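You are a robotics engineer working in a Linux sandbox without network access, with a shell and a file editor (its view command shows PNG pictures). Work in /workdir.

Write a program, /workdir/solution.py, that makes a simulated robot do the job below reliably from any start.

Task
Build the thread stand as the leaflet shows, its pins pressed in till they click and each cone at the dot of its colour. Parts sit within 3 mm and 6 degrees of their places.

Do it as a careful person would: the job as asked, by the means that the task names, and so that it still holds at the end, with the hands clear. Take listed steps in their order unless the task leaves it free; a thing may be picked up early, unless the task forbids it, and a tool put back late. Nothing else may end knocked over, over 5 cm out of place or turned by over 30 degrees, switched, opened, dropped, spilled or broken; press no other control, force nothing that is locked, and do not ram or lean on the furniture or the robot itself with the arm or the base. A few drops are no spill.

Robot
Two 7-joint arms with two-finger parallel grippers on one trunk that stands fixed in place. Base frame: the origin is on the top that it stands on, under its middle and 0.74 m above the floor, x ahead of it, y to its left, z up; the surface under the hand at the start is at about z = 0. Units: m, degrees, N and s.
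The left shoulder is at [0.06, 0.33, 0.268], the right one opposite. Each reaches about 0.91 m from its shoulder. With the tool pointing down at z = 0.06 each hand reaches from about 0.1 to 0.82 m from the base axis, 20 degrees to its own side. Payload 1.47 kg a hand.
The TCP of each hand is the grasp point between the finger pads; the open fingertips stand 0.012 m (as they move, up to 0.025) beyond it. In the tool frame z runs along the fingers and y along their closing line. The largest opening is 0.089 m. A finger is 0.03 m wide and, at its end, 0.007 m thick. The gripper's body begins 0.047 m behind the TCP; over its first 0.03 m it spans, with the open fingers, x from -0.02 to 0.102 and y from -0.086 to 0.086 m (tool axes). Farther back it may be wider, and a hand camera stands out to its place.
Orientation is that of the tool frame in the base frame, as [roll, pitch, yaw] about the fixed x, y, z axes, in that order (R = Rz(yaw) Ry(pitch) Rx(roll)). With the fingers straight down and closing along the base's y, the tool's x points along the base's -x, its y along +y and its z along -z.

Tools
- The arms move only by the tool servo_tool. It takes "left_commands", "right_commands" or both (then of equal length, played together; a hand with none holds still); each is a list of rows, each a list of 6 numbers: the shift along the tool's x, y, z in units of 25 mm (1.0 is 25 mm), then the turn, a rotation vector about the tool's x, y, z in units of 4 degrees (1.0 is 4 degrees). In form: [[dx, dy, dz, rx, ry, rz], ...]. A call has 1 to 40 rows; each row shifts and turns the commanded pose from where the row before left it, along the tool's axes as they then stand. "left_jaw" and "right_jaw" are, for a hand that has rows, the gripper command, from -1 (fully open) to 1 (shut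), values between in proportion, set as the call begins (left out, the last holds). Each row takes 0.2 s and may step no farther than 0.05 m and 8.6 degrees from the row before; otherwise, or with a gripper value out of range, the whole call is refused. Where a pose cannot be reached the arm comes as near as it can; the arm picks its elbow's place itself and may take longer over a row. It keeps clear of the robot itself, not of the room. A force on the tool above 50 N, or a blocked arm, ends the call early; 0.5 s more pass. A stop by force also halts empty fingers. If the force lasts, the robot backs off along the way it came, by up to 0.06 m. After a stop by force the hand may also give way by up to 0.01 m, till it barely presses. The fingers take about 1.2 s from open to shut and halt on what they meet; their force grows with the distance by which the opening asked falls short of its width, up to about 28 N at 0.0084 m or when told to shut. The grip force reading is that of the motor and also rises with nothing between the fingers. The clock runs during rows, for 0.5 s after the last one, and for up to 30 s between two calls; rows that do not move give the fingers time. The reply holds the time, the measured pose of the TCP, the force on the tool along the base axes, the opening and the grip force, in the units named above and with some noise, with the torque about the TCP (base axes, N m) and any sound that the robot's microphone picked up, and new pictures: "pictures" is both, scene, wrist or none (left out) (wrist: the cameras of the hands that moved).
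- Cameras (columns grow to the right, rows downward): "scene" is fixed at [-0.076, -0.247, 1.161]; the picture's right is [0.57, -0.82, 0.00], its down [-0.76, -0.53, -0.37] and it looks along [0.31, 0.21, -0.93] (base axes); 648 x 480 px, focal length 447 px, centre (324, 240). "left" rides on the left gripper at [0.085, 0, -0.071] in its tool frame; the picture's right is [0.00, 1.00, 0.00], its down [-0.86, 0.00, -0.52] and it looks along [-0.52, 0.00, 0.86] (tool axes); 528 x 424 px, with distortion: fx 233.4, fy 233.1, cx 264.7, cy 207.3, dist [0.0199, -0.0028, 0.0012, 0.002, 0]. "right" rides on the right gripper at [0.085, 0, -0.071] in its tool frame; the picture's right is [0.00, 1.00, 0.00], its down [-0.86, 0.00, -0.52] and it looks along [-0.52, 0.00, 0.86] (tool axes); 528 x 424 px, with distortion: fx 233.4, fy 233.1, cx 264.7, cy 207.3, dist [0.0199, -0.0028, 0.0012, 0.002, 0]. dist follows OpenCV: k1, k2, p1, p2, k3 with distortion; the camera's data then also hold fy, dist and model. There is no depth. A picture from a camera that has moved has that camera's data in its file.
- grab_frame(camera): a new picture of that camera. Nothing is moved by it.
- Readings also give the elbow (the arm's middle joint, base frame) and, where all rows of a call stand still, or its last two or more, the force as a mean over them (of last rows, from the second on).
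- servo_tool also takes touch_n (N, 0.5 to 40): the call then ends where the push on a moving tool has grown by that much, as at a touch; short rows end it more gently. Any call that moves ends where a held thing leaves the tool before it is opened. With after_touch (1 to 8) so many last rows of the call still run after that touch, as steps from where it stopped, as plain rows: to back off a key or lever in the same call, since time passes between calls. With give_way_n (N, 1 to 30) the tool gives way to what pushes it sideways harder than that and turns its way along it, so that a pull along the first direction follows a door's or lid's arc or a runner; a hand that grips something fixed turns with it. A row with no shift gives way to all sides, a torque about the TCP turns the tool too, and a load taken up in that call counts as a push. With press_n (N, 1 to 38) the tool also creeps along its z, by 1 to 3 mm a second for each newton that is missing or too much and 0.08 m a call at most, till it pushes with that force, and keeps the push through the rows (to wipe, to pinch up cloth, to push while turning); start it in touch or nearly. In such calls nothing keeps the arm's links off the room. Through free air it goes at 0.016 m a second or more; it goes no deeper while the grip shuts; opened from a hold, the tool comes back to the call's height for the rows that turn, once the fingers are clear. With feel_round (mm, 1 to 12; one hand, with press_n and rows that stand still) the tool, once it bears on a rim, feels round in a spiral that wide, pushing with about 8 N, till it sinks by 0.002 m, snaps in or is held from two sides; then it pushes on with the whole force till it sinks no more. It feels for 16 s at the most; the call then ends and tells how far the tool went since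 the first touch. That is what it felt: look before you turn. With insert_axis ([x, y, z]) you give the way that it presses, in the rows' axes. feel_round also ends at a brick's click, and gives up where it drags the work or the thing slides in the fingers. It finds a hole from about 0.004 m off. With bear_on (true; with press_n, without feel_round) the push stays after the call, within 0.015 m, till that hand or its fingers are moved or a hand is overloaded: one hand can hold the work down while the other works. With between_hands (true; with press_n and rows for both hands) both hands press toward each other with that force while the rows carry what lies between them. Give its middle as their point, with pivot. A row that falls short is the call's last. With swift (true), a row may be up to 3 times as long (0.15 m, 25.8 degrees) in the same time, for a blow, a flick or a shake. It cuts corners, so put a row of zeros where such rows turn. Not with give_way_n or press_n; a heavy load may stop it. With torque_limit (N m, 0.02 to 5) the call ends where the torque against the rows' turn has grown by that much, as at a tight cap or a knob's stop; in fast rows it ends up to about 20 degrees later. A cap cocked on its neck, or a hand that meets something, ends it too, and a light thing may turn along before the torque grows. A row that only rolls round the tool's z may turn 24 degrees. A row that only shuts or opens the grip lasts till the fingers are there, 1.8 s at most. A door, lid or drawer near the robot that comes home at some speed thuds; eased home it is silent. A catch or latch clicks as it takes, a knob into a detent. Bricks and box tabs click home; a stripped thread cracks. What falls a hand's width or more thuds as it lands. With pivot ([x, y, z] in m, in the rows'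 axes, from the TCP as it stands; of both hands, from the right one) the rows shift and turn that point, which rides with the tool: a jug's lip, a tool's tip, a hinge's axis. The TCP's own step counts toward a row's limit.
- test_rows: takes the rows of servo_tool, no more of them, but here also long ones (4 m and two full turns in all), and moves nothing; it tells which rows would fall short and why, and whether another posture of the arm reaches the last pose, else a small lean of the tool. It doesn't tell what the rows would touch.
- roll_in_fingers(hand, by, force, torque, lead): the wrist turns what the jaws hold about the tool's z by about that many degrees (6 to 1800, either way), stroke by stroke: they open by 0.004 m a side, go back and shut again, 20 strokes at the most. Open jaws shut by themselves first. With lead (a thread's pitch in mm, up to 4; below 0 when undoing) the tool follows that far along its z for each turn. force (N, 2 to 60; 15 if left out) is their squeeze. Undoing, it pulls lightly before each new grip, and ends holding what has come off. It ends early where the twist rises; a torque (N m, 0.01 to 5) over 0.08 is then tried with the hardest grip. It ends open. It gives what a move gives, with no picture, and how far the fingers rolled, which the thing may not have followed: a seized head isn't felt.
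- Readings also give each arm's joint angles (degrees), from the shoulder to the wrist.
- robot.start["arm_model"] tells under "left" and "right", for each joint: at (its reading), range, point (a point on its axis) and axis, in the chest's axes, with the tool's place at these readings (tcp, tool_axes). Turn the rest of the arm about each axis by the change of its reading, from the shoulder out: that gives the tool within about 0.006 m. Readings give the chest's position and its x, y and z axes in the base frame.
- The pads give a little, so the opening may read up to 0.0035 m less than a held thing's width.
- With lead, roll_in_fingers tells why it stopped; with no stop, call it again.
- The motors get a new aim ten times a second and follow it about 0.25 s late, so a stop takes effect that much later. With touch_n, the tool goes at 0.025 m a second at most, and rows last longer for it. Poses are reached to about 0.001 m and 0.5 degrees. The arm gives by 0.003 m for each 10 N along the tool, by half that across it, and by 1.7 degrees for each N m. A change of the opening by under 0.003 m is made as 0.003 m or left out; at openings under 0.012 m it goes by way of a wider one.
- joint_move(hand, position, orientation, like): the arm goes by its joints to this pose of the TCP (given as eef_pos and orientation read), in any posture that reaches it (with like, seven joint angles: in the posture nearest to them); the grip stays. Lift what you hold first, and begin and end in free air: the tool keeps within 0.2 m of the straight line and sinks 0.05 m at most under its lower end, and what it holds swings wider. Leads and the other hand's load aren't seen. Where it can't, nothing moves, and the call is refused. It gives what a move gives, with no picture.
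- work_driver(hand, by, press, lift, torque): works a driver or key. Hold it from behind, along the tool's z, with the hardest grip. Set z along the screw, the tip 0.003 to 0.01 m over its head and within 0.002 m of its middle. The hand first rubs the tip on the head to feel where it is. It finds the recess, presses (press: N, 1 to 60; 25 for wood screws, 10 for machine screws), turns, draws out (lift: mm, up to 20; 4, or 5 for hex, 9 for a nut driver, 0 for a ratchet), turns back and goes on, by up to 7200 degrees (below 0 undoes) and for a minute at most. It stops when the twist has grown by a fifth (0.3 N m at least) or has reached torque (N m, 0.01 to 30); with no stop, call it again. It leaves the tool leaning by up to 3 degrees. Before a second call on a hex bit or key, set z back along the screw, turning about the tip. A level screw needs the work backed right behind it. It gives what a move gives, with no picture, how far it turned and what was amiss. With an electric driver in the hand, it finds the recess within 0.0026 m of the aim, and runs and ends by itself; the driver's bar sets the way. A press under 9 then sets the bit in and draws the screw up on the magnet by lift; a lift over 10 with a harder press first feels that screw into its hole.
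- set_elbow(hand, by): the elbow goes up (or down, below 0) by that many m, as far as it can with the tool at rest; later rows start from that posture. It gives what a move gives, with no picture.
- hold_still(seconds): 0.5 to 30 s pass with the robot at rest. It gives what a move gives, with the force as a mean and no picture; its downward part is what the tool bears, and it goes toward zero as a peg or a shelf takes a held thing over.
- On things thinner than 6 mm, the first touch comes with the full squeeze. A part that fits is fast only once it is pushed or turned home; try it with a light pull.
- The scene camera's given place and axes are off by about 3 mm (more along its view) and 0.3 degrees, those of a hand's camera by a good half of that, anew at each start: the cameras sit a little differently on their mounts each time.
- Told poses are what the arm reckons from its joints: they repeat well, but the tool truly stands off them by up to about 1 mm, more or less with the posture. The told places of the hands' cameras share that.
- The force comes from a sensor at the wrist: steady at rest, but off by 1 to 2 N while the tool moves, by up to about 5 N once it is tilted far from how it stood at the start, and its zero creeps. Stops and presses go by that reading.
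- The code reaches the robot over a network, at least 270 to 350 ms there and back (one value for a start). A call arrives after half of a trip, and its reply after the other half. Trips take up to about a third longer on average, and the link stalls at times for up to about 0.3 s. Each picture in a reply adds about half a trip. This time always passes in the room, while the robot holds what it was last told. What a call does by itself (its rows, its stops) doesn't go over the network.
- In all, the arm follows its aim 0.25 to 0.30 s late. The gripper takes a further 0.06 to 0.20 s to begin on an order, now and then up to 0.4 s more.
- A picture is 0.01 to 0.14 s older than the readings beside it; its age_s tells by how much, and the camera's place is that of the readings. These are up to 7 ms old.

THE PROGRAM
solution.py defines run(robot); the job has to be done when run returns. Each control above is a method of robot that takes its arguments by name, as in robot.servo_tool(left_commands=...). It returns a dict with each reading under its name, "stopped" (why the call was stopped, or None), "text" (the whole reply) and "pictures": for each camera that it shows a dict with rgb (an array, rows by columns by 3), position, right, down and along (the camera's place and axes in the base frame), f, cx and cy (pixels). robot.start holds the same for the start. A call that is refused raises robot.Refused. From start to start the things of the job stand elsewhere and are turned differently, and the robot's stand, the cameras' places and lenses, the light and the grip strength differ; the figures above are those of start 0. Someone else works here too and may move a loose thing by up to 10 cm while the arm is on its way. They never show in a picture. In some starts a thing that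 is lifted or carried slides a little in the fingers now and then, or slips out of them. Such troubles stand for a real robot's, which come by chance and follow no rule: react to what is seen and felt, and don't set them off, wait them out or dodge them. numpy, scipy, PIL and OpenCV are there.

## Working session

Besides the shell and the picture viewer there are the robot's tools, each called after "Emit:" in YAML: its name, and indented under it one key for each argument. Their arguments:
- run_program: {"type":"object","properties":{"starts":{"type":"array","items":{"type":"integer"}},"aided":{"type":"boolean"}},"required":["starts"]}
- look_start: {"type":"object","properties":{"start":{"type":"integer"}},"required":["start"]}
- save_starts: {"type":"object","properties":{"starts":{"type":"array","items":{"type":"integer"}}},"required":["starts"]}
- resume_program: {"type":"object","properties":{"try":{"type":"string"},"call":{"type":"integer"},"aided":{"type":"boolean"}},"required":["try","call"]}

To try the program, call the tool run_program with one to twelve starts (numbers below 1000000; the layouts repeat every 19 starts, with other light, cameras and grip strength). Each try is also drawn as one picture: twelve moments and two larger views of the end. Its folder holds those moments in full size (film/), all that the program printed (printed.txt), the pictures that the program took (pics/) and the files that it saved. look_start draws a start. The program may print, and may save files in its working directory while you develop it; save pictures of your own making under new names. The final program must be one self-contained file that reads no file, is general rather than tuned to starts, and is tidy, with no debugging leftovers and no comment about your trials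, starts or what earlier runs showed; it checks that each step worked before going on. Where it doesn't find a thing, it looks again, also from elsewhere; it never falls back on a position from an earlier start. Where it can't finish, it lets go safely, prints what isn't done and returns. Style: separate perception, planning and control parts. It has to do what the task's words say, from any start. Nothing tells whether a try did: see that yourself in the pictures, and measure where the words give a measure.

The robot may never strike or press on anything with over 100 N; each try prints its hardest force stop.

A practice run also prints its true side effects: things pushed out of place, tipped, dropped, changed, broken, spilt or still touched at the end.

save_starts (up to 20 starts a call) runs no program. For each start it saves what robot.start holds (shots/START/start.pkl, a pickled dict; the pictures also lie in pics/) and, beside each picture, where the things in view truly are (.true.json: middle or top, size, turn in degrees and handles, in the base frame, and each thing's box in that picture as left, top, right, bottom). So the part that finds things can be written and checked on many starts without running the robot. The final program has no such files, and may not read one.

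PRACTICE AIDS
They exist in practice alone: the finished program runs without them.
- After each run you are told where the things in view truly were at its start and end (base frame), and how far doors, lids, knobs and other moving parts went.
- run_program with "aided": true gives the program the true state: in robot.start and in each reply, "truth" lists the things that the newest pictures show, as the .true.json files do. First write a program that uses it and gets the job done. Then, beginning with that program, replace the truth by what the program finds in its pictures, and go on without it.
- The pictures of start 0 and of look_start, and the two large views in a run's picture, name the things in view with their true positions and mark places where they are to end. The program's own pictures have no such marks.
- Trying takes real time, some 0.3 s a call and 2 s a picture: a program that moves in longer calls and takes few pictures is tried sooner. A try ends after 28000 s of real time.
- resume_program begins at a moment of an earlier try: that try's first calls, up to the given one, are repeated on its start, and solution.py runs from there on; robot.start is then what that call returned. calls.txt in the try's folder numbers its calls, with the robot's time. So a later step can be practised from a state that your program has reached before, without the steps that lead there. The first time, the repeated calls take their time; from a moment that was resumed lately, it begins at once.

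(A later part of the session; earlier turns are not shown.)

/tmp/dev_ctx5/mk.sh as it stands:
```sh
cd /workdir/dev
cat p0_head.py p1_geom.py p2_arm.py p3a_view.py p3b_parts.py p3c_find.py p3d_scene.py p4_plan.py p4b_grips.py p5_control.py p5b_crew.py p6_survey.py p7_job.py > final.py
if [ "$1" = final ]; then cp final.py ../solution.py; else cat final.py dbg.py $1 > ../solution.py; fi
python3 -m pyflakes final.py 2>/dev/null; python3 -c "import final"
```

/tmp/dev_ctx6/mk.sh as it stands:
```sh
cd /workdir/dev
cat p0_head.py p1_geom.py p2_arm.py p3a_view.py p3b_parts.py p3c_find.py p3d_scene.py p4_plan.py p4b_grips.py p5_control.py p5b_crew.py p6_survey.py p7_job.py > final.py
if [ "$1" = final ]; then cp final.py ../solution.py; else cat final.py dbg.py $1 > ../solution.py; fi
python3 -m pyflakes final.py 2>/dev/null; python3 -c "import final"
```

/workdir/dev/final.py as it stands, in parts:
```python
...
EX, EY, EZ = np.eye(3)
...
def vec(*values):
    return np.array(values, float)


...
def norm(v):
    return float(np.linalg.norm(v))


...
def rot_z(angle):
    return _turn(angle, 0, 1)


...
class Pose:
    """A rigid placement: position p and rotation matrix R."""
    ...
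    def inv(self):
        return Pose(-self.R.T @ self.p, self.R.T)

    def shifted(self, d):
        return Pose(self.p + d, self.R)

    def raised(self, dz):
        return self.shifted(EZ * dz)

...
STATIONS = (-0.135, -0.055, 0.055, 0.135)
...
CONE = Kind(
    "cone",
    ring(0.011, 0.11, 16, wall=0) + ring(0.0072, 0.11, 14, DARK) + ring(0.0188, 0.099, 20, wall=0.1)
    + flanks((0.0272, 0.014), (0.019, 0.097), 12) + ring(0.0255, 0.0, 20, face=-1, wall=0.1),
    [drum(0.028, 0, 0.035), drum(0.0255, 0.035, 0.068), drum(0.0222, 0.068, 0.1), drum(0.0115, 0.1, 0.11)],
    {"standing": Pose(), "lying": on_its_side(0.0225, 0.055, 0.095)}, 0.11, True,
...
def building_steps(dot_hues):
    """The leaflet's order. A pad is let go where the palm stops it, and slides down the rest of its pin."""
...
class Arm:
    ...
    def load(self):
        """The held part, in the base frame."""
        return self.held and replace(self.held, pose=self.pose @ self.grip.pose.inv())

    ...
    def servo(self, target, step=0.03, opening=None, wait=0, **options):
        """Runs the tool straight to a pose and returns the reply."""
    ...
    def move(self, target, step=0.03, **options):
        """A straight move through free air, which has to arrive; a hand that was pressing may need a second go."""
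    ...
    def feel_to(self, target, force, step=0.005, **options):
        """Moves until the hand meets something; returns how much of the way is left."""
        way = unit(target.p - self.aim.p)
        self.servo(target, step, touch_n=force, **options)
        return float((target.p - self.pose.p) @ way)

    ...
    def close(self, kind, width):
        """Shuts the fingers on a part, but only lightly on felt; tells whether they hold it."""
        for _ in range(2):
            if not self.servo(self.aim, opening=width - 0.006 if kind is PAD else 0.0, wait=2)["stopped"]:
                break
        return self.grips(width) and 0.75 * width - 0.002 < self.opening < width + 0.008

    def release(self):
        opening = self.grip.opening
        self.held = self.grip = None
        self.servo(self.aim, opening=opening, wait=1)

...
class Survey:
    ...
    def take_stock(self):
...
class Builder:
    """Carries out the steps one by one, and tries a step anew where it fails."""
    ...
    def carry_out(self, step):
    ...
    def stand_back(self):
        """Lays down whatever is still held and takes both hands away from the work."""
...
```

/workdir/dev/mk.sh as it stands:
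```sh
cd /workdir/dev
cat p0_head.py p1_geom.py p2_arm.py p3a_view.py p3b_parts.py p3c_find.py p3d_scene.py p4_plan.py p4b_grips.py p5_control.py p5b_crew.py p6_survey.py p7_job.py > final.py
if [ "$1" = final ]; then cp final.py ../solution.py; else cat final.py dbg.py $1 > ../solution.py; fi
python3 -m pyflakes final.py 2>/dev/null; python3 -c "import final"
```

```bash
cd /workdir; cat > /tmp/co.py <<'E'
import pickle,glob
rows=[]
for f in sorted(glob.glob('/workdir/runs/0[12][0-9]*/log.pkl')):
    log=pickle.load(open(f,'rb'))
    try: T=[(e[2].get('truth') or []) for e in log if isinstance(e[2],dict)]
    except Exception: continue
    T=[t.get('things',t) if isinstance(t,dict) else t for t in T]
    if not any(T): continue
    base=None
    for tt in T:
        for t in tt:
            if t['name']=='thread stand base': base=t
    if base is None: continue
    B=Pose((*base['centre'][:2],0),rot_z(np.radians(base['yaw'])))@Pose((0,.006,0))
    found={}
    for tt in T[-350:]:
        for t in tt:
            p=B.inv()@np.array(t['centre'])
            k=np.argmin(np.abs(np.array(STATIONS)-p[0])); 
            if abs(p[1])<.01 and abs(p[0]-STATIONS[k])<.01:
                n=t['name'].split()[-1]
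                found[n,k]=((p-vec(STATIONS[k],0,0))*1e3,t['tilt'])
    if sum(n=='cone' for n,k in found)<4: continue
    ref=[(STATIONS[k],v[0]) for (n,k),v in found.items() if n in('pin','holder','pad')]
    s=f.split('/')[-2]+' '
    x=np.array([r[0] for r in ref]); y=np.array([r[1][1] for r in ref]); a=np.clip((x@y)/(x@x),-8.7,8.7)
    for k in range(4):
        v,tilt=found['cone',k]; v=v-vec(0,a*STATIONS[k],0); rows.append((v[0],v[1],np.hypot(*v[:2]),tilt))
        s+=f'({v[0]:4.1f},{v[1]:4.1f}) t{tilt} '
    s+=' | '+' '.join(f'{n[:3]}{np.hypot(v[0][0],v[0][1]-a*STATIONS[k]):.1f}t{v[1]}' for (n,k),v in sorted(found.items()) if n in('pin','holder'))
    print(s)
R=np.array(rows); print(len(R),R.mean(0),np.percentile(R[:,2],[50,75,90,95,100]))
E
dev/py < /tmp/co.py
```

```text
013_start39 ( 0.1,-0.3) t0 ( 0.5, 0.9) t0 ( 0.8, 0.0) t0 (-1.1,-1.5) t0  | hol0.7t0 hol0.8t0 hol0.3t0 hol0.5t0 pin1.0t0
013_start48 (-0.3, 1.0) t0 ( 0.7,-0.3) t0 ( 0.5, 0.4) t0 ( 1.1, 0.4) t0  | hol0.4t0 hol0.8t0 hol0.6t0 hol1.2t0 pin0.7t0
013_start51 ( 1.0, 1.2) t0 ( 1.0,-0.9) t0 ( 1.0,-0.1) t0 ( 1.0,-0.2) t0  | hol1.0t0 hol1.1t0 hol0.9t0 hol0.2t0 pin0.2t0
015_start38 ( 0.0, 0.6) t0 (-0.3,-1.3) t0 (-0.6,-1.6) t0 (-3.1, 0.1) t0  | hol0.5t0 hol0.7t0 hol1.1t0 hol0.9t0 pin0.9t0
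015_start48 ( 1.4,-0.1) t0 (-1.0, 0.6) t0 ( 0.8,-1.0) t0 ( 1.0,-1.8) t0  | hol0.5t0 hol0.2t0 hol0.5t0 hol0.3t0 pin0.9t0 pin0.3t1
015_start50 ( 0.3,-0.7) t0 (-0.6,-0.5) t0 (-1.7,-1.5) t0 (-1.3,-0.6) t0  | hol0.8t0 hol0.8t0 hol0.9t0 hol0.9t0 pin0.2t0
020_start100 ( 1.8, 0.3) t0 ( 0.7,-1.2) t0 ( 1.0, 0.1) t0 ( 0.1,-0.4) t0  | hol0.8t0 hol0.9t0 hol1.0t0 hol0.4t0 pin0.7t0
020_start102 (-2.1, 0.7) t0 (-1.3,-0.7) t0 (-0.7,-0.7) t0 (-1.0, 0.5) t0  | hol1.5t0 hol1.0t0 hol0.4t0 hol0.1t0 pin0.4t0 pin0.1t1
020_start104 (-2.8,-0.1) t0 ( 0.5,-1.2) t0 (-0.7,-0.5) t0 (-1.4,-0.5) t0  | hol0.6t1 hol0.3t1 hol0.2t1 hol0.6t1 pin0.3t1 pin0.2t1 pin0.6t1
020_start107 ( 1.2,-1.3) t0 ( 1.3,-1.1) t0 ( 0.5,-1.0) t0 (-0.7,-1.5) t0  | hol1.0t0 hol0.6t0 hol1.1t0 hol0.7t0 pin0.4t1
020_start108 ( 1.0, 0.1) t0 ( 1.0, 0.0) t0 (-0.0, 1.0) t0 (-0.0,-0.1) t0  | hol1.0t0 hol1.0t0 hol1.0t0 hol1.0t0 pin0.1t0
020_start109 ( 1.1,-1.0) t0 ( 1.0,-0.6) t0 (-0.7,-0.8) t0 (-0.1, 0.4) t0  | hol0.5t0 hol0.8t0 hol0.0t0 hol0.9t0 pin0.8t1 pin0.0t0 pin0.9t1
020_start110 (-0.4,-0.3) t0 ( 1.3, 1.0) t0 (-0.4, 0.3) t0 (-2.4,-0.0) t0  | hol0.5t0 hol0.5t0 hol0.5t0 hol1.5t1 pin1.5t1
025_start154 (-1.6,-2.1) t0 (-0.6, 0.3) t0 (-0.0,-0.9) t0 (-1.3,-0.5) t0  | hol1.6t0 hol0.7t0 hol0.7t0 hol1.4t0 pin1.4t1
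025_start158 ( 0.1, 1.3) t0 ( 0.1,-1.4) t0 (-0.1,-0.4) t0 (-0.4,-1.1) t0  | hol1.4t0 hol0.5t0 hol0.4t0 hol1.2t0 pin0.4t1 pin0.6t0
027_start161 ( 0.8,-0.6) t0 ( 0.9, 0.1) t0 (-1.2, 0.4) t0 ( 0.8,-0.1) t0  | hol0.6t0 hol0.7t0 hol0.8t0 hol0.6t0 pin0.2t0 pin0.6t1
027_start163 ( 0.1,-1.5) t0 (-1.3,-0.7) t0 (-1.0,-2.5) t0 (-0.4,-1.4) t0  | hol1.0t0 hol0.8t0 hol0.5t0 hol0.6t0 pin0.8t0 pin0.5t0 pin0.6t0
027_start164 ( 0.9,-2.0) t0 ( 0.3,-0.8) t0 (-0.7,-1.7) t0 (-1.3,-0.5) t0  | hol0.8t1 hol0.6t1 hol0.3t0 hol0.2t0 pin0.6t1 pin0.8t0 pin0.2t1
027_start165 ( 2.0, 1.1) t0 (-0.0, 0.1) t0 (-0.0, 5.9) t7 (-1.0, 0.9) t0  | hol1.0t0 hol0.1t0 hol1.4t3 hol0.1t0 pin0.1t0
028_start166 ( 0.4,-1.6) t0 ( 0.3, 0.1) t0 ( 1.4,-0.0) t0 ( 0.6,-0.4) t0  | hol1.1t0 hol0.7t0 hol0.9t0 hol0.3t0 pin0.3t0
028_start167 ( 0.9,-2.5) t0 ( 0.5,-0.3) t0 ( 0.6, 0.6) t0 (-2.4, 0.4) t0  | hol0.8t0 hol0.7t0 hol0.6t0 hol0.4t0 pin0.8t0
028_start168 (-0.1,-0.2) t0 ( 0.3,-0.9) t0 (-0.2,-1.0) t0 (-0.9,-0.8) t0  | hol1.3t0 hol0.8t0 hol0.3t0 hol0.3t0 pin0.3t0
028_start169 ( 1.2,-1.4) t0 ( 1.6,-0.3) t0 (-0.2, 0.3) t0 ( 0.3,-1.6) t0  | hol0.6t0 hol0.6t0 hol0.8t1 hol0.5t0 pin0.9t0
028_start170 ( 1.0,-1.1) t0 ( 1.0,-1.0) t0 (-1.0,-1.0) t0 (-1.0, 0.1) t0  | hol1.0t0 hol0.0t0 hol1.0t0 hol0.1t0 pin1.4t1 pin0.1t0
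028_start171 ( 0.0, 0.5) t0 (-0.6,-0.4) t0 (-2.1, 0.1) t0 (-2.1, 0.5) t0  | hol0.6t1 hol0.7t0 hol1.0t0 hol1.4t0 pin0.2t0
028_start172 (-0.9,-0.2) t0 ( 0.8, 0.1) t0 (-0.1,-0.4) t0 ( 1.5,-0.1) t0  | hol0.1t0 hol0.8t0 hol0.7t1 hol0.6t0 pin0.8t0
028_start175 ( 1.7,-0.5) t0 ( 0.4,-0.4) t0 ( 0.9,-0.9) t0 (-0.4,-0.8) t0  | hol0.3t0 hol0.6t0 hol1.3t0 hol0.9t0 pin0.9t1
028_start176 (-0.0,-0.1) t0 ( 1.2,-2.1) t0 ( 0.4,-0.0) t0 ( 0.5, 1.5) t0  | hol0.1t0 hol1.0t0 hol0.4t0 hol0.5t0 pin0.6t1 pin0.5t0
028_start177 ( 0.5, 0.1) t0 ( 0.1,-1.1) t0 (-0.1,-0.7) t0 (-0.6,-1.0) t0  | hol0.5t0 hol0.1t0 hol0.9t0 hol0.8t0 pin0.9t1 pin0.8t1
116 [-0.01 -0.37  1.29  0.06] [1.21 1.56 2.24 2.5  5.94]
```

```bash
cd /workdir; for r in 028_start167 028_start176 027_start163; do echo == $r; awk '/cone holder 4: done/{f=1} f{print} /cone 4: done/{exit}' runs/$r/trace.txt | grep -v "begin\|spot" | cut -c1-170; done
```

```text
== 028_start167
cone holder 4: done
   . #431 sight cone/st [  90.4 -181.1   55.6] s0.84/83 d [ 0.6 -0.   0.6] up1.00 TRUE[ 0.6  0.1 -0.6] t0
   . #432 sight cone/st [  90.4 -181.    55.8] s0.80/166 d [-0.   0.1  0.1] up1.00 TRUE[ 0.6  0.  -0.8] t0
   . #433 feel_to 5N left -0.3 z 0.0945 F[0.0, 0.5, -0.1] w0.0599
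   . #433 take cone/st [  90.7 -181.1   55.8] s0.64/82 d [ 0.3 -0.1  0.1]
   . #434 close_on right w0.0423 g27.0 lean 0 hold [ 0.  0. 82.] play 0.018
   . #444 sight_base [-0.3  0.  -1.9] s0.91/67
   . #446 sight_base [ 0.1  0.  -1.8] s0.91/67
   . #447 sight_base [ 0.1  0.  -1.6] s0.91/67
   . #448 sight_base [ 0.1 -0.2 -1.6] s0.90/66
   . #448 refit_held cone d[-0.8  0.3  1.8] r[ 0.4  0.3 -0. ] foot[ 0.2 -0.4 -1.8] s0.59/224 TRUE[-0.8  0.3  1.4] t0
   . #451 feel_to 5N left -0.4 z 0.2012 F[0.0, 0.4, -1.0] w0.0423
   . #452 feel_to 5N left 1.4 z 0.1200 F[0.0, 0.2, -1.2] w0.0423
   . #455 sight_base [-0.4 -0.1 -1.6] s0.90/130
   . #455 sight_built cone 2v d[ 2.6 -2.1  2.2] tilt 1.8 s0.84/164 TRUE[0.5 1.8 0. ] t0
cone 1: done
   . #457 sight cone/st [ 374.1 -214.3   65. ] s0.82/82 d [-0.1  0.7  0.9] up1.00 TRUE[ 0.9 -0.7 -1. ] t0
   . #458 sight cone/st [ 374.2 -214.5   64.7] s0.81/164 d [ 0.1 -0.2 -0.3] up1.00 TRUE[ 0.8 -0.5 -0.7] t0
   . #459 feel_to 5N left -0.3 z 0.1034 F[0.1, 0.5, 0.0] w0.0599
   . #459 take cone/st [ 374.  -213.8   65. ] s0.65/82 d [-0.2  0.7  0.3]
   . #460 close_on right w0.0431 g27.1 lean 0 hold [ 0.  0. 82.] play 0.018
   . INJECT #461 lift cone [ 374.  -214.   153.4]
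cone 2: the cone has slipped out of the right hand
   . #470 sight cone/st [ 372.  -216.8   64.6] s0.85/82 d [ 0.2 -0.1  0.5] up1.00 TRUE[-0.  -0.2 -0.6] t0
   . #471 sight cone/st [ 372.2 -216.6   65. ] s0.82/164 d [0.1 0.2 0.5] up1.00 TRUE[-0.2 -0.4 -1. ] t0
   . #472 feel_to 5N left -0.6 z 0.1034 F[0.0, 0.5, -0.2] w0.0599
   . #472 take cone/st [ 372.6 -216.3   65.1] s0.67/82 d [0.4 0.2 0.1]
   . #473 close_on right w0.0412 g27.5 lean 0 hold [ 0.  0. 82.] play 0.018
   . #476 sight_base [-0.1  0.5 -0.2] s0.90/129
   . #479 post_watcher [-224.3   -0.3  129.9]
   . #480 sight_base [-0.   0.1 -0.3] s0.91/129
   . #481 sight_base [ 0.6 -0.2 -0.1] s0.83/125
   . #482 sight_base [ 0.5 -0.2 -0.1] s0.91/128
   . #483 sight_base [ 0.  -0.  -0.1] s0.83/125
   . #484 sight_base [-0.4  0.  -0.3] s0.91/127
   . #485 sight_base [ 0.4 -0.  -0. ] s0.82/125
   . #485 refit_held cone d[-0.6  0.1  1.3] r[ 0.3  1.1 -0. ] foot[-0.4  0.9 -1.2] s0.65/277 TRUE[-0.   0.5  0. ] t0
   . #488 feel_to 5N left -0.7 z 0.2000 F[0.1, 0.4, -1.2] w0.0412
   . #489 feel_to 5N left 1.2 z 0.1189 F[-0.3, 0.4, 2.2] w0.0412
   . #492 sight_base [-0.3  0.   0.2] s0.87/248
   . #492 sight_built cone 2v d[ 0.6 -2.6  0.6] tilt 2.0 s0.88/164 TRUE[ 0.5 -0.1  0. ] t0
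cone 2: done
   . #496 sight cone/ly [178.9  -2.4  22.7] s0.78/60 d [-0.6  0.  -0. ] up-0.10 TRUE[ 1.1  0.4 -0.7] t95
   . #497 sight cone/ly [178.7  -2.9  23.6] s0.74/119 d [-0.2 -0.5  0.9] up-0.11 TRUE[ 1.3  0.9 -1.6] t95
   . #498 feel_to 5N left -0.4 z 0.0373 F[-0.6, -0.4, -0.2] w0.07
   . #498 take cone/ly [178.   -3.3  23.9] s0.74/52 d [-0.7 -0.4  0.2]
   . #499 close_on left w0.054 g28.2 lean 90 hold [ 0.  0. 35.] play 0.018
   . #504 refit_held cone d[ 0.4 -0.1 -0.8] r[0.  0.7 1. ] foot[0.6 1.1 0.6] s0.70/130 TRUE[-0.1 -2.1 -0. ] t45
   . #506 feel_to 5N left 0.8 z 0.4022 F[-0.2, 0.5, -0.8] w0.0599
   . #507 close_on right w0.0417 g26.8 lean 0 hold [ 0.  0. 82.] play 0.018
   . #509 hand_over left True
   . #512 sight_base [-0.3 -0.  -1.2] s0.92/58
   . #514 sight_base [-0.   0.  -1.5] s0.90/57
   . #515 sight_base [ 0.3  0.1 -1.3] s0.91/52
   . #516 sight_base [-0.1 -0.1 -1.4] s0.90/46
   . #516 refit_held cone d[ 0.   0.4 -0.5] r[ 0.3 -0.9  0. ] foot[0.9 0.8 0.5] s0.47/216 TRUE[ 0.2 -0.7  1.5] t2
   . #519 feel_to 5N left -0.9 z 0.1991 F[-0.3, 0.8, -0.1] w0.0417
   . #520 feel_to 5N left 0.8 z 0.1178 F[-0.1, 0.7, 1.9] w0.0417
   . #523 sight_base [-0.4 -0.  -0.6] s0.87/152
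   . #523 sight_built cone 2v d[2.2 2.3 0.6] tilt 2.1 s0.87/164 TRUE[ 0.1 -0.9  0. ] t0
cone 3: done
   . #525 sight cone/st [393.4 -94.9  64.3] s0.85/83 d [-0.7  0.1  0.3] up1.00 TRUE[ 1.6 -0.1 -0.3] t0
   . #526 sight cone/st [393.5 -94.8  64.5] s0.81/166 d [0.1 0.  0.2] up1.00 TRUE[ 1.5 -0.2 -0.5] t0
   . #527 feel_to 5N left 0.0 z 0.1035 F[-0.2, 0.7, -0.3] w0.0599
   . #527 take cone/st [393.5 -94.5  64.6] s0.70/83 d [0.  0.3 0.1]
   . #528 close_on right w0.0423 g27.4 lean 0 hold [ 0.  0. 82.] play 0.018
   . #532 sight_base [-0.4 -0.  -1.5] s0.94/46
   . #534 sight_base [-0.   0.2 -1.7] s0.96/46
   . #535 sight_base [-0.2 -0.2 -1.2] s0.94/44
   . #536 sight_base [ 0.1  0.1 -1.5] s0.97/42
   . #536 refit_held cone d[ 0.3  1.1 -0.6] r[ 0.1 -0.1  0. ] foot[-0.5  0.9  0.6] s0.68/222 TRUE[ 2.2 -0.4 -1. ] t1
   . #539 feel_to 5N left -0.1 z 0.1992 F[0.0, 0.8, -0.9] w0.0423
   . #540 feel_to 5N left 2.7 z 0.1190 F[-0.2, 0.3, -0.3] w0.042
   . #543 sight_base [-0.2  0.  -1.2] s0.91/108
   . #543 sight_built cone 2v d[-0.5  0.6  2.1] tilt 0.7 s0.80/166 TRUE[ 2.8 -1.  -0. ] t0
cone 4: done
== 028_start176
cone holder 4: done
   . #421 sight cone/st [ 265.9 -429.1   64.4] s0.83/82 d [-0.9 -0.3  0.2] up1.00 TRUE[ 0.1  1.1 -0.4] t0
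   . #422 sight cone/st [ 265.9 -429.    64.6] s0.80/164 d [0.  0.  0.2] up1.00 TRUE[ 0.1  1.  -0.6] t0
   . #423 feel_to 5N left -0.0 z 0.1036 F[0.9, -1.0, 1.0] w0.0599
   . #423 take cone/st [ 266.3 -428.8   64.7] s0.56/82 d [0.3 0.3 0. ]
   . #424 close_on right w0.0432 g25.5 lean 0 hold [ 0.  0. 82.] play 0.018
   . INJECT #425 lift cone [ 265.5 -429.1  108.5]
cone 1: the cone has slipped out of the right hand
   . #435 sight cone/st [ 266.  -429.5   64.3] s0.85/82 d [-0.  -0.5 -0.1] up1.00 TRUE[-0.   0.5 -0.3] t0
   . #436 sight cone/st [ 266.1 -429.4   64.2] s0.82/164 d [ 0.1  0.  -0.1] up1.00 TRUE[-0.1  0.4 -0.2] t0
   . #437 feel_to 5N left -0.0 z 0.1032 F[1.1, -0.9, 1.0] w0.0597
   . #437 take cone/st [ 266.7 -428.5   64.6] s0.65/82 d [0.6 1.  0.3]
   . #438 close_on right w0.0432 g25.5 lean 0 hold [ 0.  0. 82.] play 0.018
   . #441 sight_base [ 1.8 -1.1 -1.1] s0.96/43
   . #443 post_watcher [195.1 112.  130.9]
   . #444 sight_base [-0.3  0.3 -1. ] s0.96/44
   . #445 sight_base [-1.5  1.1 -0.4] s0.88/54
   . #446 sight_base [ 0.2 -0.  -1.1] s0.96/42
   . #447 sight_base [-1.7  1.  -0.4] s0.88/54
   . #448 sight_base [-0.3  0.  -1.1] s0.98/41
   . #449 sight_base [-1.4  1.1 -0.4] s0.88/54
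   . #449 refit_held cone d[-2.1  0.4  1.1] r[0.1 0.  0. ] foot[ 2.1 -0.3 -1.1] s0.58/292 TRUE[-3.   0.6  1.1] t1
   . #452 feel_to 5N left -0.4 z 0.2008 F[0.6, -0.7, -0.1] w0.0432
   . #453 feel_to 5N left 1.1 z 0.1193 F[0.7, -1.0, 1.2] w0.0432
   . #456 sight_base [0.2 0.6 0.1] s0.92/176
   . #456 sight_built cone 2v d[-2.7  1.7 -0.2] tilt 2.3 s0.87/164 TRUE[-2.1  0.7 -0. ] t0
cone 1: done
   . #459 sight cone/st [ 356.2 -443.3   64.6] s0.83/82 d [ 1.1 -0.4  0.6] up1.00 TRUE[-0.2  0.3 -0.6] t0
   . #460 sight cone/st [ 356.3 -443.2   65.1] s0.80/164 d [0.2 0.1 0.5] up1.00 TRUE[-0.3  0.2 -1.1] t0
   . #461 feel_to 5N left -0.3 z 0.1038 F[0.9, -0.7, 0.8] w0.0605
   . #461 take cone/st [ 356.8 -441.7   65.5] s0.64/82 d [0.5 1.4 0.4]
   . #462 close_on right w0.0416 g26.2 lean 0 hold [ 0.  0. 82.] play 0.018
   . #466 sight_base [-0.1 -0.4 -2. ] s0.93/46
   . #468 sight_base [ 0.1 -0.  -1.9] s0.92/46
   . #469 sight_base [-0.1  0.1 -1.7] s0.92/44
   . #470 sight_base [ 0.1  0.  -1.6] s0.93/41
   . #470 refit_held cone d[-0.5  0.6  0.8] r[-0.2  1.1 -0. ] foot[-0.8  1.2 -0.8] s0.64/218 TRUE[ 0.2  0.1 -0.5] t1
   . #473 feel_to 5N left 0.0 z 0.2007 F[0.9, -1.1, 0.1] w0.0416
   . #474 feel_to 5N left 1.8 z 0.1195 F[0.3, -0.6, 0.0] w0.0416
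   . #477 sight_base [ 0.1  0.3 -0.9] s0.93/174
   . #477 sight_built cone 2v d[-2.6  0.6  1.1] tilt 3.2 s0.88/164 TRUE[-0.4 -0.8 -0. ] t0
cone 2: done
   . #480 sight cone/ly [ 229.  -185.6   23. ] s0.96/48 d [1.5 1.5 0.5] up-0.10 TRUE[-1.  -0.4 -1. ] t95
   . #481 sight cone/ly [ 228.8 -185.8   23.1] s0.92/96 d [-0.2 -0.2  0. ] up-0.10 TRUE[-0.8 -0.2 -1.1] t95
   . #482 feel_to 5N left -0.0 z 0.0364 F[1.2, -0.5, 1.2] w0.0699
   . #482 take cone/ly [ 228.2 -185.5   23.4] s0.88/42 d [-0.5  0.3  0.3]
   . #483 close_on right w0.054 g25.2 lean 75 hold [ 0.  0. 35.] play 0.018
   . #489 refit_held cone d[-0.6  0.2  1.6] r[-0.1  3.5  0.5] foot[-0.6 -0.3  0.5] s0.70/122 TRUE[-0.  -0.5 -0.1] t41
   . #491 feel_to 5N left 0.6 z 0.4040 F[0.3, -0.5, -0.1] w0.0599
   . #492 close_on left w0.0413 g26.1 lean 0 hold [ 0.  0. 82.] play 0.018
   . #494 hand_over right True
   . #497 sight_base [-1.2  2.  -0.5] s0.92/126
   . INJECT #499 station cone [325.  -22.9 188.1]
cone 3: the cone has slipped out of the left hand
   . #508 sight_base [-0.1 -1.6 -0.4] s0.88/195
   . #508 sight_built cone 2v d[ 1.  -1.5  0.2] tilt 2.7 s0.83/142 TRUE[-0.  -0.9  0. ] t0
   . #508 has_fallen_into_place yes
cone 3: done
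   . #510 sight cone/st [ 386.5 -301.2   64. ] s0.87/82 d [ 2.2  0.2 -0.8] up1.00 TRUE[-0.5  0.2  0. ] t0
   . #511 sight cone/st [ 386.5 -301.1   64.2] s0.84/164 d [-0.   0.   0.2] up1.00 TRUE[-0.5  0.1 -0.2] t0
   . #512 feel_to 5N left -0.2 z 0.1030 F[0.4, -1.0, 0.8] w0.0599
   . #512 take cone/st [ 386.4 -300.8   64.6] s0.71/82 d [-0.2  0.3  0.4]
   . #513 close_on right w0.0429 g25.7 lean 0 hold [ 0.  0. 82.] play 0.018
   . #516 sight_base [-0.3 -1.4 -0.7] s0.93/122
   . #518 sight_base [ 0.   0.2 -0.7] s0.88/123
   . #519 sight_base [ 0.1 -0.4 -0.6] s0.90/123
   . #520 sight_base [-0.2  0.2 -0.1] s0.90/122
   . #520 refit_held cone d[-0.3 -0.4  0. ] r[-0.3  0.2  0. ] foot[-0.  -0.1 -0. ] s0.64/223 TRUE[-0.1 -0.2 -0.6] t1
   . #523 feel_to 5N left 0.3 z 0.2003 F[1.0, -1.3, 0.0] w0.0429
   . #524 feel_to 5N left 2.1 z 0.1191 F[0.9, -1.1, -0.1] w0.0429
   . #527 sight_base [ 0.2 -0.1 -0.1] s0.90/244
   . #527 sight_built cone 2v d[ 0.7  1.1 -0.3] tilt 1.3 s0.81/164 TRUE[-0.2  1.2 -0. ] t0
cone 4: done
== 027_start163
cone holder 4: done
   . #552 sight cone/st [ 244.8 -483.1   64. ] s0.84/83 d [ 0.2  0.  -0.5] up1.00 TRUE[0.2 1.1 0. ] t0
   . #553 sight cone/st [ 244.3 -483.1   64. ] s0.79/165 d [-0.5  0.   0. ] up1.00 TRUE[0.7 1.1 0. ] t0
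   . #554 feel_to 5N left 0.1 z 0.1031 F[-0.6, -0.3, 0.5] w0.0603
   . #554 take cone/st [ 244.1 -483.3   63.8] s0.72/82 d [-0.2 -0.2 -0.2]
   . #555 close_on right w0.0429 g27.2 lean 0 hold [ 0.  0. 82.] play 0.018
   . #559 sight_base [ 0.5  0.  -1.8] s0.87/92
   . #561 sight_base [ 0.1 -0.  -1.7] s0.86/92
   . #562 sight_base [ 0.   0.1 -1.4] s0.86/91
   . #563 sight_base [ 0.2 -0.2 -1.6] s0.88/90
   . #563 refit_held cone d[-0.4  1.4  0.3] r[-0.1  0.2 -0. ] foot[ 0.2 -1.5 -0.3] s0.67/224 TRUE[-0.1  1.8  0.3] t1
   . #566 feel_to 5N left -0.6 z 0.1997 F[-0.7, -0.2, -0.6] w0.0429
   . #567 feel_to 5N left 1.8 z 0.1191 F[-1.1, -0.1, 0.6] w0.0429
   . #570 sight_base [ 0.1  0.4 -1.4] s0.83/195
   . #570 sight_built cone 2v d[-0.2 -0.7  0. ] tilt 1.6 s0.79/166 TRUE[0.7 1.6 0. ] t0
cone 1: done
   . #572 sight cone/st [ 338.2 -488.    64. ] s0.87/82 d [-0.4 -0.3  0. ] up1.00 TRUE[0.8 1.  0. ] t0
   . #573 sight cone/st [ 338. -488.   64.] s0.84/164 d [-0.1  0.   0. ] up1.00 TRUE[1. 1. 0.] t0
   . #574 feel_to 5N left -0.3 z 0.1027 F[-0.7, -0.2, 0.3] w0.06
   . #574 take cone/st [ 337.9 -488.2   63.7] s0.75/82 d [-0.1 -0.3 -0.3]
   . #575 close_on right w0.042 g27.5 lean 0 hold [ 0.  0. 82.] play 0.018
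   . #578 sight_base [-0.3  0.1 -1.7] s0.88/74
   . #580 sight_base [-0.2  0.2 -2. ] s0.85/75
   . #581 sight_base [ 0.1 -0.2 -1.8] s0.88/72
   . #582 sight_base [ 0.1  0.1 -1.8] s0.87/68
   . #582 refit_held cone d[-0.8  1.5  0.3] r[-0.1 -0.2 -0. ] foot[-0.7 -1.9 -0.3] s0.69/222 TRUE[0.5 1.3 0.5] t1
   . #585 feel_to 5N left 0.1 z 0.2004 F[-0.4, 0.2, -0.6] w0.042
   . #586 feel_to 5N left 1.2 z 0.1185 F[-1.0, -0.5, 3.3] w0.042
   . #589 sight_base [ 0.4  0.7 -1.1] s0.80/111
   . #589 sight_built cone 2v d[-1.7  0.  -0. ] tilt 1.3 s0.79/164 TRUE[ 0.7  2.8 -0. ] t0
cone 2: done
   . #591 sight cone/st [ 263.6 -364.9   64. ] s0.82/82 d [-0.5  0.7  0. ] up1.00 TRUE[ 1.4 -0.1  0. ] t0
   . #592 sight cone/st [ 263.5 -365.    64. ] s0.76/164 d [-0.1 -0.1  0. ] up1.00 TRUE[1.5 0.  0. ] t0
   . #593 feel_to 5N left 0.3 z 0.1033 F[-0.6, 0.0, 0.1] w0.0597
   . #593 take cone/st [ 263.4 -365.8   64.1] s0.62/82 d [-0.1 -0.8  0.1]
   . #594 close_on right w0.0432 g27.1 lean 0 hold [ 0.  0. 82.] play 0.018
   . #597 sight_base [-1.1  0.1 -1. ] s0.87/69
   . #599 sight_base [-0.1 -0.2 -0.9] s0.85/69
   . #600 sight_base [ 0.2  0.3 -1.1] s0.85/66
   . #601 sight_base [-0.1 -0.3 -1. ] s0.87/65
   . #601 refit_held cone d[ 0.7  1.7 -0.5] r[-0.2  0.5  0. ] foot[ 1.2 -2.2  0.5] s0.72/227 TRUE[-0.1  2.2 -0.6] t1
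   . #604 feel_to 5N left -0.1 z 0.2000 F[-0.5, 0.0, -0.7] w0.0432
   . #605 feel_to 5N left 2.5 z 0.1196 F[-0.8, -0.2, 0.6] w0.0432
   . #608 sight_base [ 0.3  0.6 -0.5] s0.83/123
   . #608 sight_built cone 2v d[-0.6 -1.7 -0.8] tilt 1.5 s0.79/164 TRUE[-1.   1.6  0. ] t0
cone 3: done
   . #610 sight cone/st [ 411.5 -356.5   64. ] s0.74/83 d [ 0.1 -1.   0. ] up1.00 TRUE[0.5 1.5 0. ] t0
   . #611 sight cone/st [ 411.5 -356.6   64. ] s0.72/166 d [-0. -0.  0.] up1.00 TRUE[0.5 1.6 0. ] t0
   . #612 feel_to 5N left 0.2 z 0.1032 F[-0.6, -0.2, 0.4] w0.0603
   . #612 take cone/st [ 412.3 -356.6   64.3] s0.68/83 d [ 0.8 -0.   0.3]
   . #613 close_on right w0.042 g27.6 lean 0 hold [ 0.  0. 82.] play 0.018
   . #616 sight_base [-0.4 -0.1 -1. ] s0.89/46
   . #618 sight_base [-0.1  0.1 -1. ] s0.89/44
   . #619 sight_base [-0.1  0.2 -0.9] s0.94/38
   . #620 sight_base [-0.1  0.1 -0.8] s0.95/37
   . #620 refit_held cone d[0.2 1.5 0. ] r[ 0.5  0.  -0. ] foot[ 0.6 -0.6 -0. ] s0.65/218 TRUE[-0.1  1.4  0.2] t1
   . #623 feel_to 5N left -0.4 z 0.1997 F[-0.6, 0.1, -0.9] w0.042
   . #624 feel_to 5N left 1.8 z 0.1189 F[-0.9, -0.3, 1.3] w0.0417
   . #627 sight_base [ 0.2  0.2 -0.3] s0.89/79
   . #627 sight_built cone 2v d[-0.7  0.5 -0.5] tilt 2.4 s0.80/166 TRUE[-0.4  0.3 -0. ] t0
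cone 4: done
```

```bash
cd /workdir/dev; cat p3c_find.py | sed -n 1,140p; cat p5_control.py
```

```text
# =====================================================================================
# Perception: finding things on the table
# =====================================================================================

RUN_ON = 0.6  # how much edges that run on past a rod's ends count against it
SQUEEZED_FELT = 0.89  # the share of its width that a pad keeps between the fingers


class TopView:
    """The edges of several pictures, laid onto level planes over a patch of the table."""

    def __init__(self, views, low, high, cell):
        self.views, self.cell = views, cell
        self.grid = np.stack(np.meshgrid(np.arange(low[0], high[0], cell), np.arange(low[1], high[1], cell),
                                         indexing="ij"), -1).astype(np.float32)
        self._planes = {}

    def image_of(self, view, z):
        """A view's logarithmic colours on the plane at a height, and which cells it shows."""
        points = np.dstack([self.grid[::4, ::4], np.full(self.grid[::4, ::4].shape[:2], z)])
        sparse = np.dstack([view.project(points), unit(view.pose.p - points)[..., 2]]).astype(np.float32)
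        rows, columns = np.indices(self.grid.shape[:2], np.float32) / 4
        u, v, steepness = cv2.split(cv2.remap(sparse, columns, rows, cv2.INTER_LINEAR, borderMode=cv2.BORDER_REPLICATE))
        seen = (cv2.remap(view.clear, u, v, cv2.INTER_NEAREST) > 0) & (steepness > 0.5)
        blur = 0.4 * self.cell * view.focal[0] / max(view.pose.p[2] - z, 0.05)
        return cv2.remap(cv2.GaussianBlur(np.log(view.rgb + 20), (0, 0), blur), u, v, cv2.INTER_LINEAR), seen

    def _edges_of(self, view, z):
        image, seen = self.image_of(view, z)
        image = cv2.GaussianBlur(image, (0, 0), 0.7)
        gx, gy = cv2.Sobel(image, cv2.CV_32F, 0, 1, scale=1 / 8), cv2.Sobel(image, cv2.CV_32F, 1, 0, scale=1 / 8)
        xx, yy, xy = (cv2.transform(product, np.full((1, 3), 1 / 3)) for product in (gx * gx, gy * gy, gx * gy))
        energy = xx + yy + np.float32(0.015 ** 2)
        planes = [(xx - yy) / energy, 2 * xy / energy]
        for tone in (BRIGHT, WARM):
            sx, sy = cv2.transform(gx, tone[None]), cv2.transform(gy, tone[None])
            length = np.sqrt(sx * sx + sy * sy + np.float32(0.025 ** 2))
            planes += [sx / length, sy / length]
        return np.stack(planes + [np.ones_like(energy)]) * seen

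    def planes(self, z):
        """Doubled edge direction, slope of brightness and slope of warmth at a height, as means over the views."""
        level = round(z / 0.0045)
        if level not in self._planes:
            total = sum(self._edges_of(view, 0.0045 * level) for view in self.views)
            self._planes[level] = total[:-1] / np.maximum(total[-1], 1)
        return self._planes[level]

    def scores(self, outline, most=56):
        """How well the outline, seen from above, fits with its origin over each cell."""
        points, along, outward, visible = outline.seen_from(vec(0, 0, 10))
        chosen = np.flatnonzero(visible & (np.abs(along[:, 2]) < 0.5))
        chosen = chosen[np.linspace(0, len(chosen) - 1, min(most, len(chosen))).round().astype(int)]
        total = np.zeros(self.grid.shape[:2], np.float32)
        for k in chosen:
            normal = unit(vec(along[k, 1], -along[k, 0]))
            nx, ny = normal if normal @ outward[k, :2] > 0 else -normal
            bright, warm = outline.tone[k] @ BRIGHT, outline.tone[k] @ WARM
            weights = (0, 0, -bright * nx, -bright * ny, -warm * nx, -warm * ny) if outline.tone[k].any() else (
                nx * nx - ny * ny, 2 * nx * ny)
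            shift = np.round(points[k, :2] / self.cell).astype(int)
            source, target = (tuple(slice(max(s * d, 0), max(size + min(s * d, 0), 0))
                                    for d, size in zip(shift, total.shape)) for s in (1, -1))
            for plane, weight in zip(self.planes(points[k, 2]), weights):
                if abs(weight) > 0.01 and total[target].size:
                    cv2.scaleAdd(plane[source], weight, total[target], total[target])
        return total / len(chosen)

    def peaks(self, kind, poses, count):
        """The best places of a kind of thing that stands in one of the poses, shifted over the patch."""
        best, which = np.full(self.grid.shape[:2], -1, np.float32), np.zeros(self.grid.shape[:2], int)
        for index, pose in enumerate(poses):
            score = self.scores(kind.outline.moved(pose))
            if kind.beyond:
                score -= RUN_ON * np.maximum(self.scores(kind.beyond.moved(pose)), 0)
            which[score > best] = index
            best = np.maximum(best, score)
        tops = np.argwhere((best == ndimage.maximum_filter(best, 7)) & (best > 0.2))
        tops = tops[np.argsort(-best[tuple(tops.T)])[:count]]
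        return [poses[which[i, j]].shifted(vec(*self.grid[i, j], 0)) for i, j in tops]


def headings_for(kind, rest):
    """The turns about the vertical under which a thing at rest has to be looked for."""
    if kind.is_round and rest != "lying":
        return [0.0]
    span = {BASE: 2 * np.pi, HOLDER: 2 * np.pi, CONE: 2 * np.pi}.get(kind, 2 * np.pi if rest == "on edge" else np.pi)
    turns = np.arange(0, span, 2.5 * kind.cell / kind.half_length)
    return turns[turns < 0.9] - 0.45 if kind in (PIN_BOARD, CONE_BOARD) else turns


def frame_of(thing):
    """A level frame in a resting thing's middle, with x along a lying one."""
    x, y, _ = thing.pose.R @ thing.kind.rests.get(thing.rest, Pose()).R[0]
    return Pose(thing.middle, rot_z(np.arctan2(y, x)))


def laid_flat(thing, level):
    """The thing as it rests if nothing but one level bears it."""
    pose = Pose(R=frame_of(thing).R) @ thing.kind.rests[thing.rest]
    shift = thing.middle - pose @ vec(0, 0, thing.kind.height / 2)
    return replace(thing, pose=pose.shifted(vec(*shift[:2], level)))


def play_of(thing, shift, rise, tilt):
    """Prior spread of a resting thing's pose in its frame; a round one does not turn about its axis."""
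    play = vec(shift, shift, rise, tilt, tilt, shift / thing.kind.half_length)
    if thing.kind.is_round:
        play[3 if thing.rest == "lying" else 5] = 0
    return play


def refit(views, thing, shift, rise=0.0005, screens=(), outline=None, tilt=0.0):
    """The thing, fitted to the views from where it is thought to be."""
    depth = min(norm(view.pose.p - thing.middle) for view in views)
    reaches = np.geomspace(np.clip(1.5 * shift * views[0].focal[0] / depth, 2, 10), 1.5, 3)
    fit = fit_outline(views, outline or thing.kind.outline, thing.pose, play_of(thing, shift, rise, tilt),
                      frame_of(thing), reaches, screens)
    return replace(thing, pose=fit.pose, support=fit.support, seen=fit.seen)


def shifts(size):
    return [vec(x, y, 0, 0, 0, 0) * size for x, y in ((0, 0), (1, 0), (-1, 0), (0, 1), (0, -1))]


def tilts(angle, rise=0.0):
    return [np.roll(start, 3) + vec(0, 0, rise * start.any(), 0, 0, 0) for start in shifts(angle)]


def likeliest(favourite, rivals, margin):
    """The favourite among some fits, unless a rival has that much more support."""
    return max([favourite, *rivals], key=lambda thing: thing.support + margin * (thing is favourite))


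def weight_of(fit, bonus=0.0):
    """How much speaks for a fit, against others of which more or less is in view."""
    return fit.seen * (fit.support - 0.3 + bonus)


def refit_widely(views, thing, frame, play, starts, screens=(), outline=None):
# =====================================================================================
# Control: one arm with its hand and camera
# =====================================================================================


class Slipped(Stuck):
    """The held part has left the fingers."""

    def __init__(self, arm):
        super().__init__(f"the {arm.held.kind.name} has slipped out of the {arm.hand} hand")
        self.arm = arm


def rows_between(a, b, step):
    """Rows for servo_tool that carry the tool straight from one pose to another."""
    count = max(1, int(np.ceil(max(norm(b.p - a.p) / step, a.turn_to(b) / 7))))
    poses = [a.toward(b, i / count) for i in range(count + 1)]
    moves = [before.inv() @ after for before, after in zip(poses, poses[1:])]
    return [[*(move.p / 0.025).tolist(), *(np.degrees(rotvec_of(move.R)) / 4).tolist()] for move in moves]


class Arm:
    """Moves one arm. `readings` is the robot's latest reply, shared by both arms."""

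    def __init__(self, robot, hand, readings):
        self.robot, self.hand, self.readings = robot, hand, readings
        self.aim = self.pose
        self.mount, self.tint = Pose(), 1.0
        self.held = self.grip = None
        self.heard_click = False

    @property
    def pose(self):
        turn = Rotation.from_euler("xyz", self.readings[f"{self.hand}_orientation"], degrees=True)
        return Pose(self.readings[f"{self.hand}_eef_pos"], turn.as_matrix())

    @property
    def q(self):
        return joints_from(self.hand, self.readings[f"{self.hand}_joint angles"])

    @property
    def opening(self):
        return self.readings[f"{self.hand}_opening"]

    def grips(self, width):
        """Whether the fingers press on something of about that width."""
        return self.opening > 0.45 * width and self.readings[f"{self.hand}_grip_force"] > 0.8

    @property
    def load(self):
        """The held part, in the base frame."""
        return self.held and replace(self.held, pose=self.pose @ self.grip.pose.inv())

    @property
    def grip_frame(self):
        """The tool's axes at the place where the part is held."""
        return Pose(self.load.pose @ vec(*self.grip.hold.point), self.pose.R)

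    def correct_grip(self, seen):
        """Takes note that the held part has been seen or felt in another pose."""
        hold = replace(self.grip.hold, point=tuple(seen.inv() @ self.grip_frame.p))
        self.grip = replace(self.grip, hold=hold, pose=seen.inv() @ self.pose)

    def hull(self, loaded=True):
        spheres = hand_spheres(self.opening)
        if self.held and loaded:
            return np.vstack([spheres, moved_spheres(self.grip.pose.inv(), self.held.kind.hull)])
        return spheres

    def spheres(self, loaded=True):
        return arm_spheres(self.hand, self.q, self.hull(loaded))

    def _take(self, reply):
        self.readings.update(reply)
        self.heard_click |= any(line.startswith("heard") and ("snap" in line or "click" in line)
                                for line in reply["text"].splitlines())
        if reply["stopped"] or norm(self.pose.p - self.aim.p) > 0.004:
            self.aim = self.pose
        if self.held and not self.grips(self.grip.hold.width):
            raise Slipped(self)
        return reply

    def servo(self, target, step=0.03, opening=None, wait=0, **options):
        """Runs the tool straight to a pose and returns the reply."""
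        rows = rows_between(self.aim, target, max(step, norm(target.p - self.aim.p) / 36)) + [[0.0] * 6] * wait
        options[f"{self.hand}_commands"] = rows
        if opening is not None:
            options[f"{self.hand}_jaw"] = float(np.clip(1 - 2 * opening / FULL_OPENING, -1, 1))
        reply = self.robot.servo_tool(**options)
        self.aim = target
        return self._take(reply)

    def move(self, target, step=0.03, **options):
        """A straight move through free air, which has to arrive; a hand that was pressing may need a second go."""
        for _ in range(2):
            stopped = self.servo(target, step, **options)["stopped"]
            if stopped:
                raise Stuck(f"the {self.hand} hand did not get where it should ({stopped})")
            if norm(self.pose.p - target.p) < 0.006:
                return
        raise Stuck(f"the {self.hand} hand does not reach where it should")

    def feel_to(self, target, force, step=0.005, **options):
        """Moves until the hand meets something; returns how much of the way is left."""
        way = unit(target.p - self.aim.p)
        self.servo(target, step, touch_n=force, **options)
        return float((target.p - self.pose.p) @ way)

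    def feel_round(self, reach, force):
        """Feels for a hole below the held part and pushes the part into it; tells whether it was found."""
        down, height = (self.pose.R.T @ -EZ).tolist(), self.pose.p[2]
        stopped = self.servo(self.aim, wait=2, press_n=force, feel_round=reach, insert_axis=down)["stopped"]
        self.aim = self.pose
        return self.heard_click or "sank" in (stopped or "") or height - self.pose.p[2] > 0.004

    def holds_fast(self):
        """Whether the held part withstands a light pull."""
        return self.feel_to(self.aim.raised(0.03), 7, 0.003) > 0.015

    def close(self, kind, width):
        """Shuts the fingers on a part, but only lightly on felt; tells whether they hold it."""
        for _ in range(2):
            if not self.servo(self.aim, opening=width - 0.006 if kind is PAD else 0.0, wait=2)["stopped"]:
                break
        return self.grips(width) and 0.75 * width - 0.002 < self.opening < width + 0.008

    def release(self):
        opening = self.grip.opening
        self.held = self.grip = None
        self.servo(self.aim, opening=opening, wait=1)

    def swing_to(self, q):
        """Goes by the joints to a posture, in smaller steps where the robot refuses a large one.

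        False if the arm ends in another posture."""
        target = tool_pose(self.hand, q)
        try:
            reply = self.robot.joint_move(
                hand=self.hand, position=target.p.tolist(), like=joints_as_read(self.hand, q).tolist(),
                orientation=Rotation.from_matrix(target.R).as_euler("xyz", degrees=True).tolist())
        except self.robot.Refused:
            if np.abs(self.q - q).max() > 0.15:
                return self.swing_to((self.q + q) / 2) and self.swing_to(q)
            self.move(target)
        else:
            self.aim = target
            if self._take(reply)["stopped"]:
                raise Stuck(f"the {self.hand} arm was stopped ({reply['stopped']})")
        return np.abs(self.q - q).max() < 0.35
```

```bash
cd /workdir/dev; cat > x7.py <<'E'

def _truth(arm):
    T=arm.readings.get('truth') or []; T=T.get('things',T) if isinstance(T,dict) else T
    return T
def _run(robot):
    b=Builder(robot); b.survey.take_stock()
    steps=building_steps(b.scene.dot_hues)
    for k in (1,5,9): b.carry_out(steps[k])
    orig=Builder.let_go
    def let_go(self, arm):
        home=arm.aim; held,grip=arm.held,arm.grip
        for ang in (0,180,90,270,45,225,135,315,20,200,110,290):
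            d=rot_z(np.radians(ang))@EX
            arm.move(home.raised(0.003))
            left=arm.feel_to(home.raised(0.003).shifted(0.0045*d),5,0.002,wait=1)
            F=arm.readings[arm.hand+'_force']
            arm.feel_to(arm.aim.raised(-0.004),3,0.002)
            arm.release()
            arm.servo(arm.aim,wait=1,pictures='wrist')
            print('   PLAY',ang,round(left*1e3,1),F,[(t['name'][-6:],t['centre'],t['tilt'],t['yaw']) for t in _truth(arm) if norm((np.array(t['centre'])-home.p)[:2])<0.03 or t['name'].endswith('base')])
            arm.close(CONE,grip.hold.width); arm.held,arm.grip=held,grip
        return orig(self,arm)
    Builder.let_go=let_go
    b.carry_out(steps[13])
    b.stand_back()
E
cat trace.py x7.py > x7all.py; sh mk.sh x7all.py
```

```text
(no output)
```

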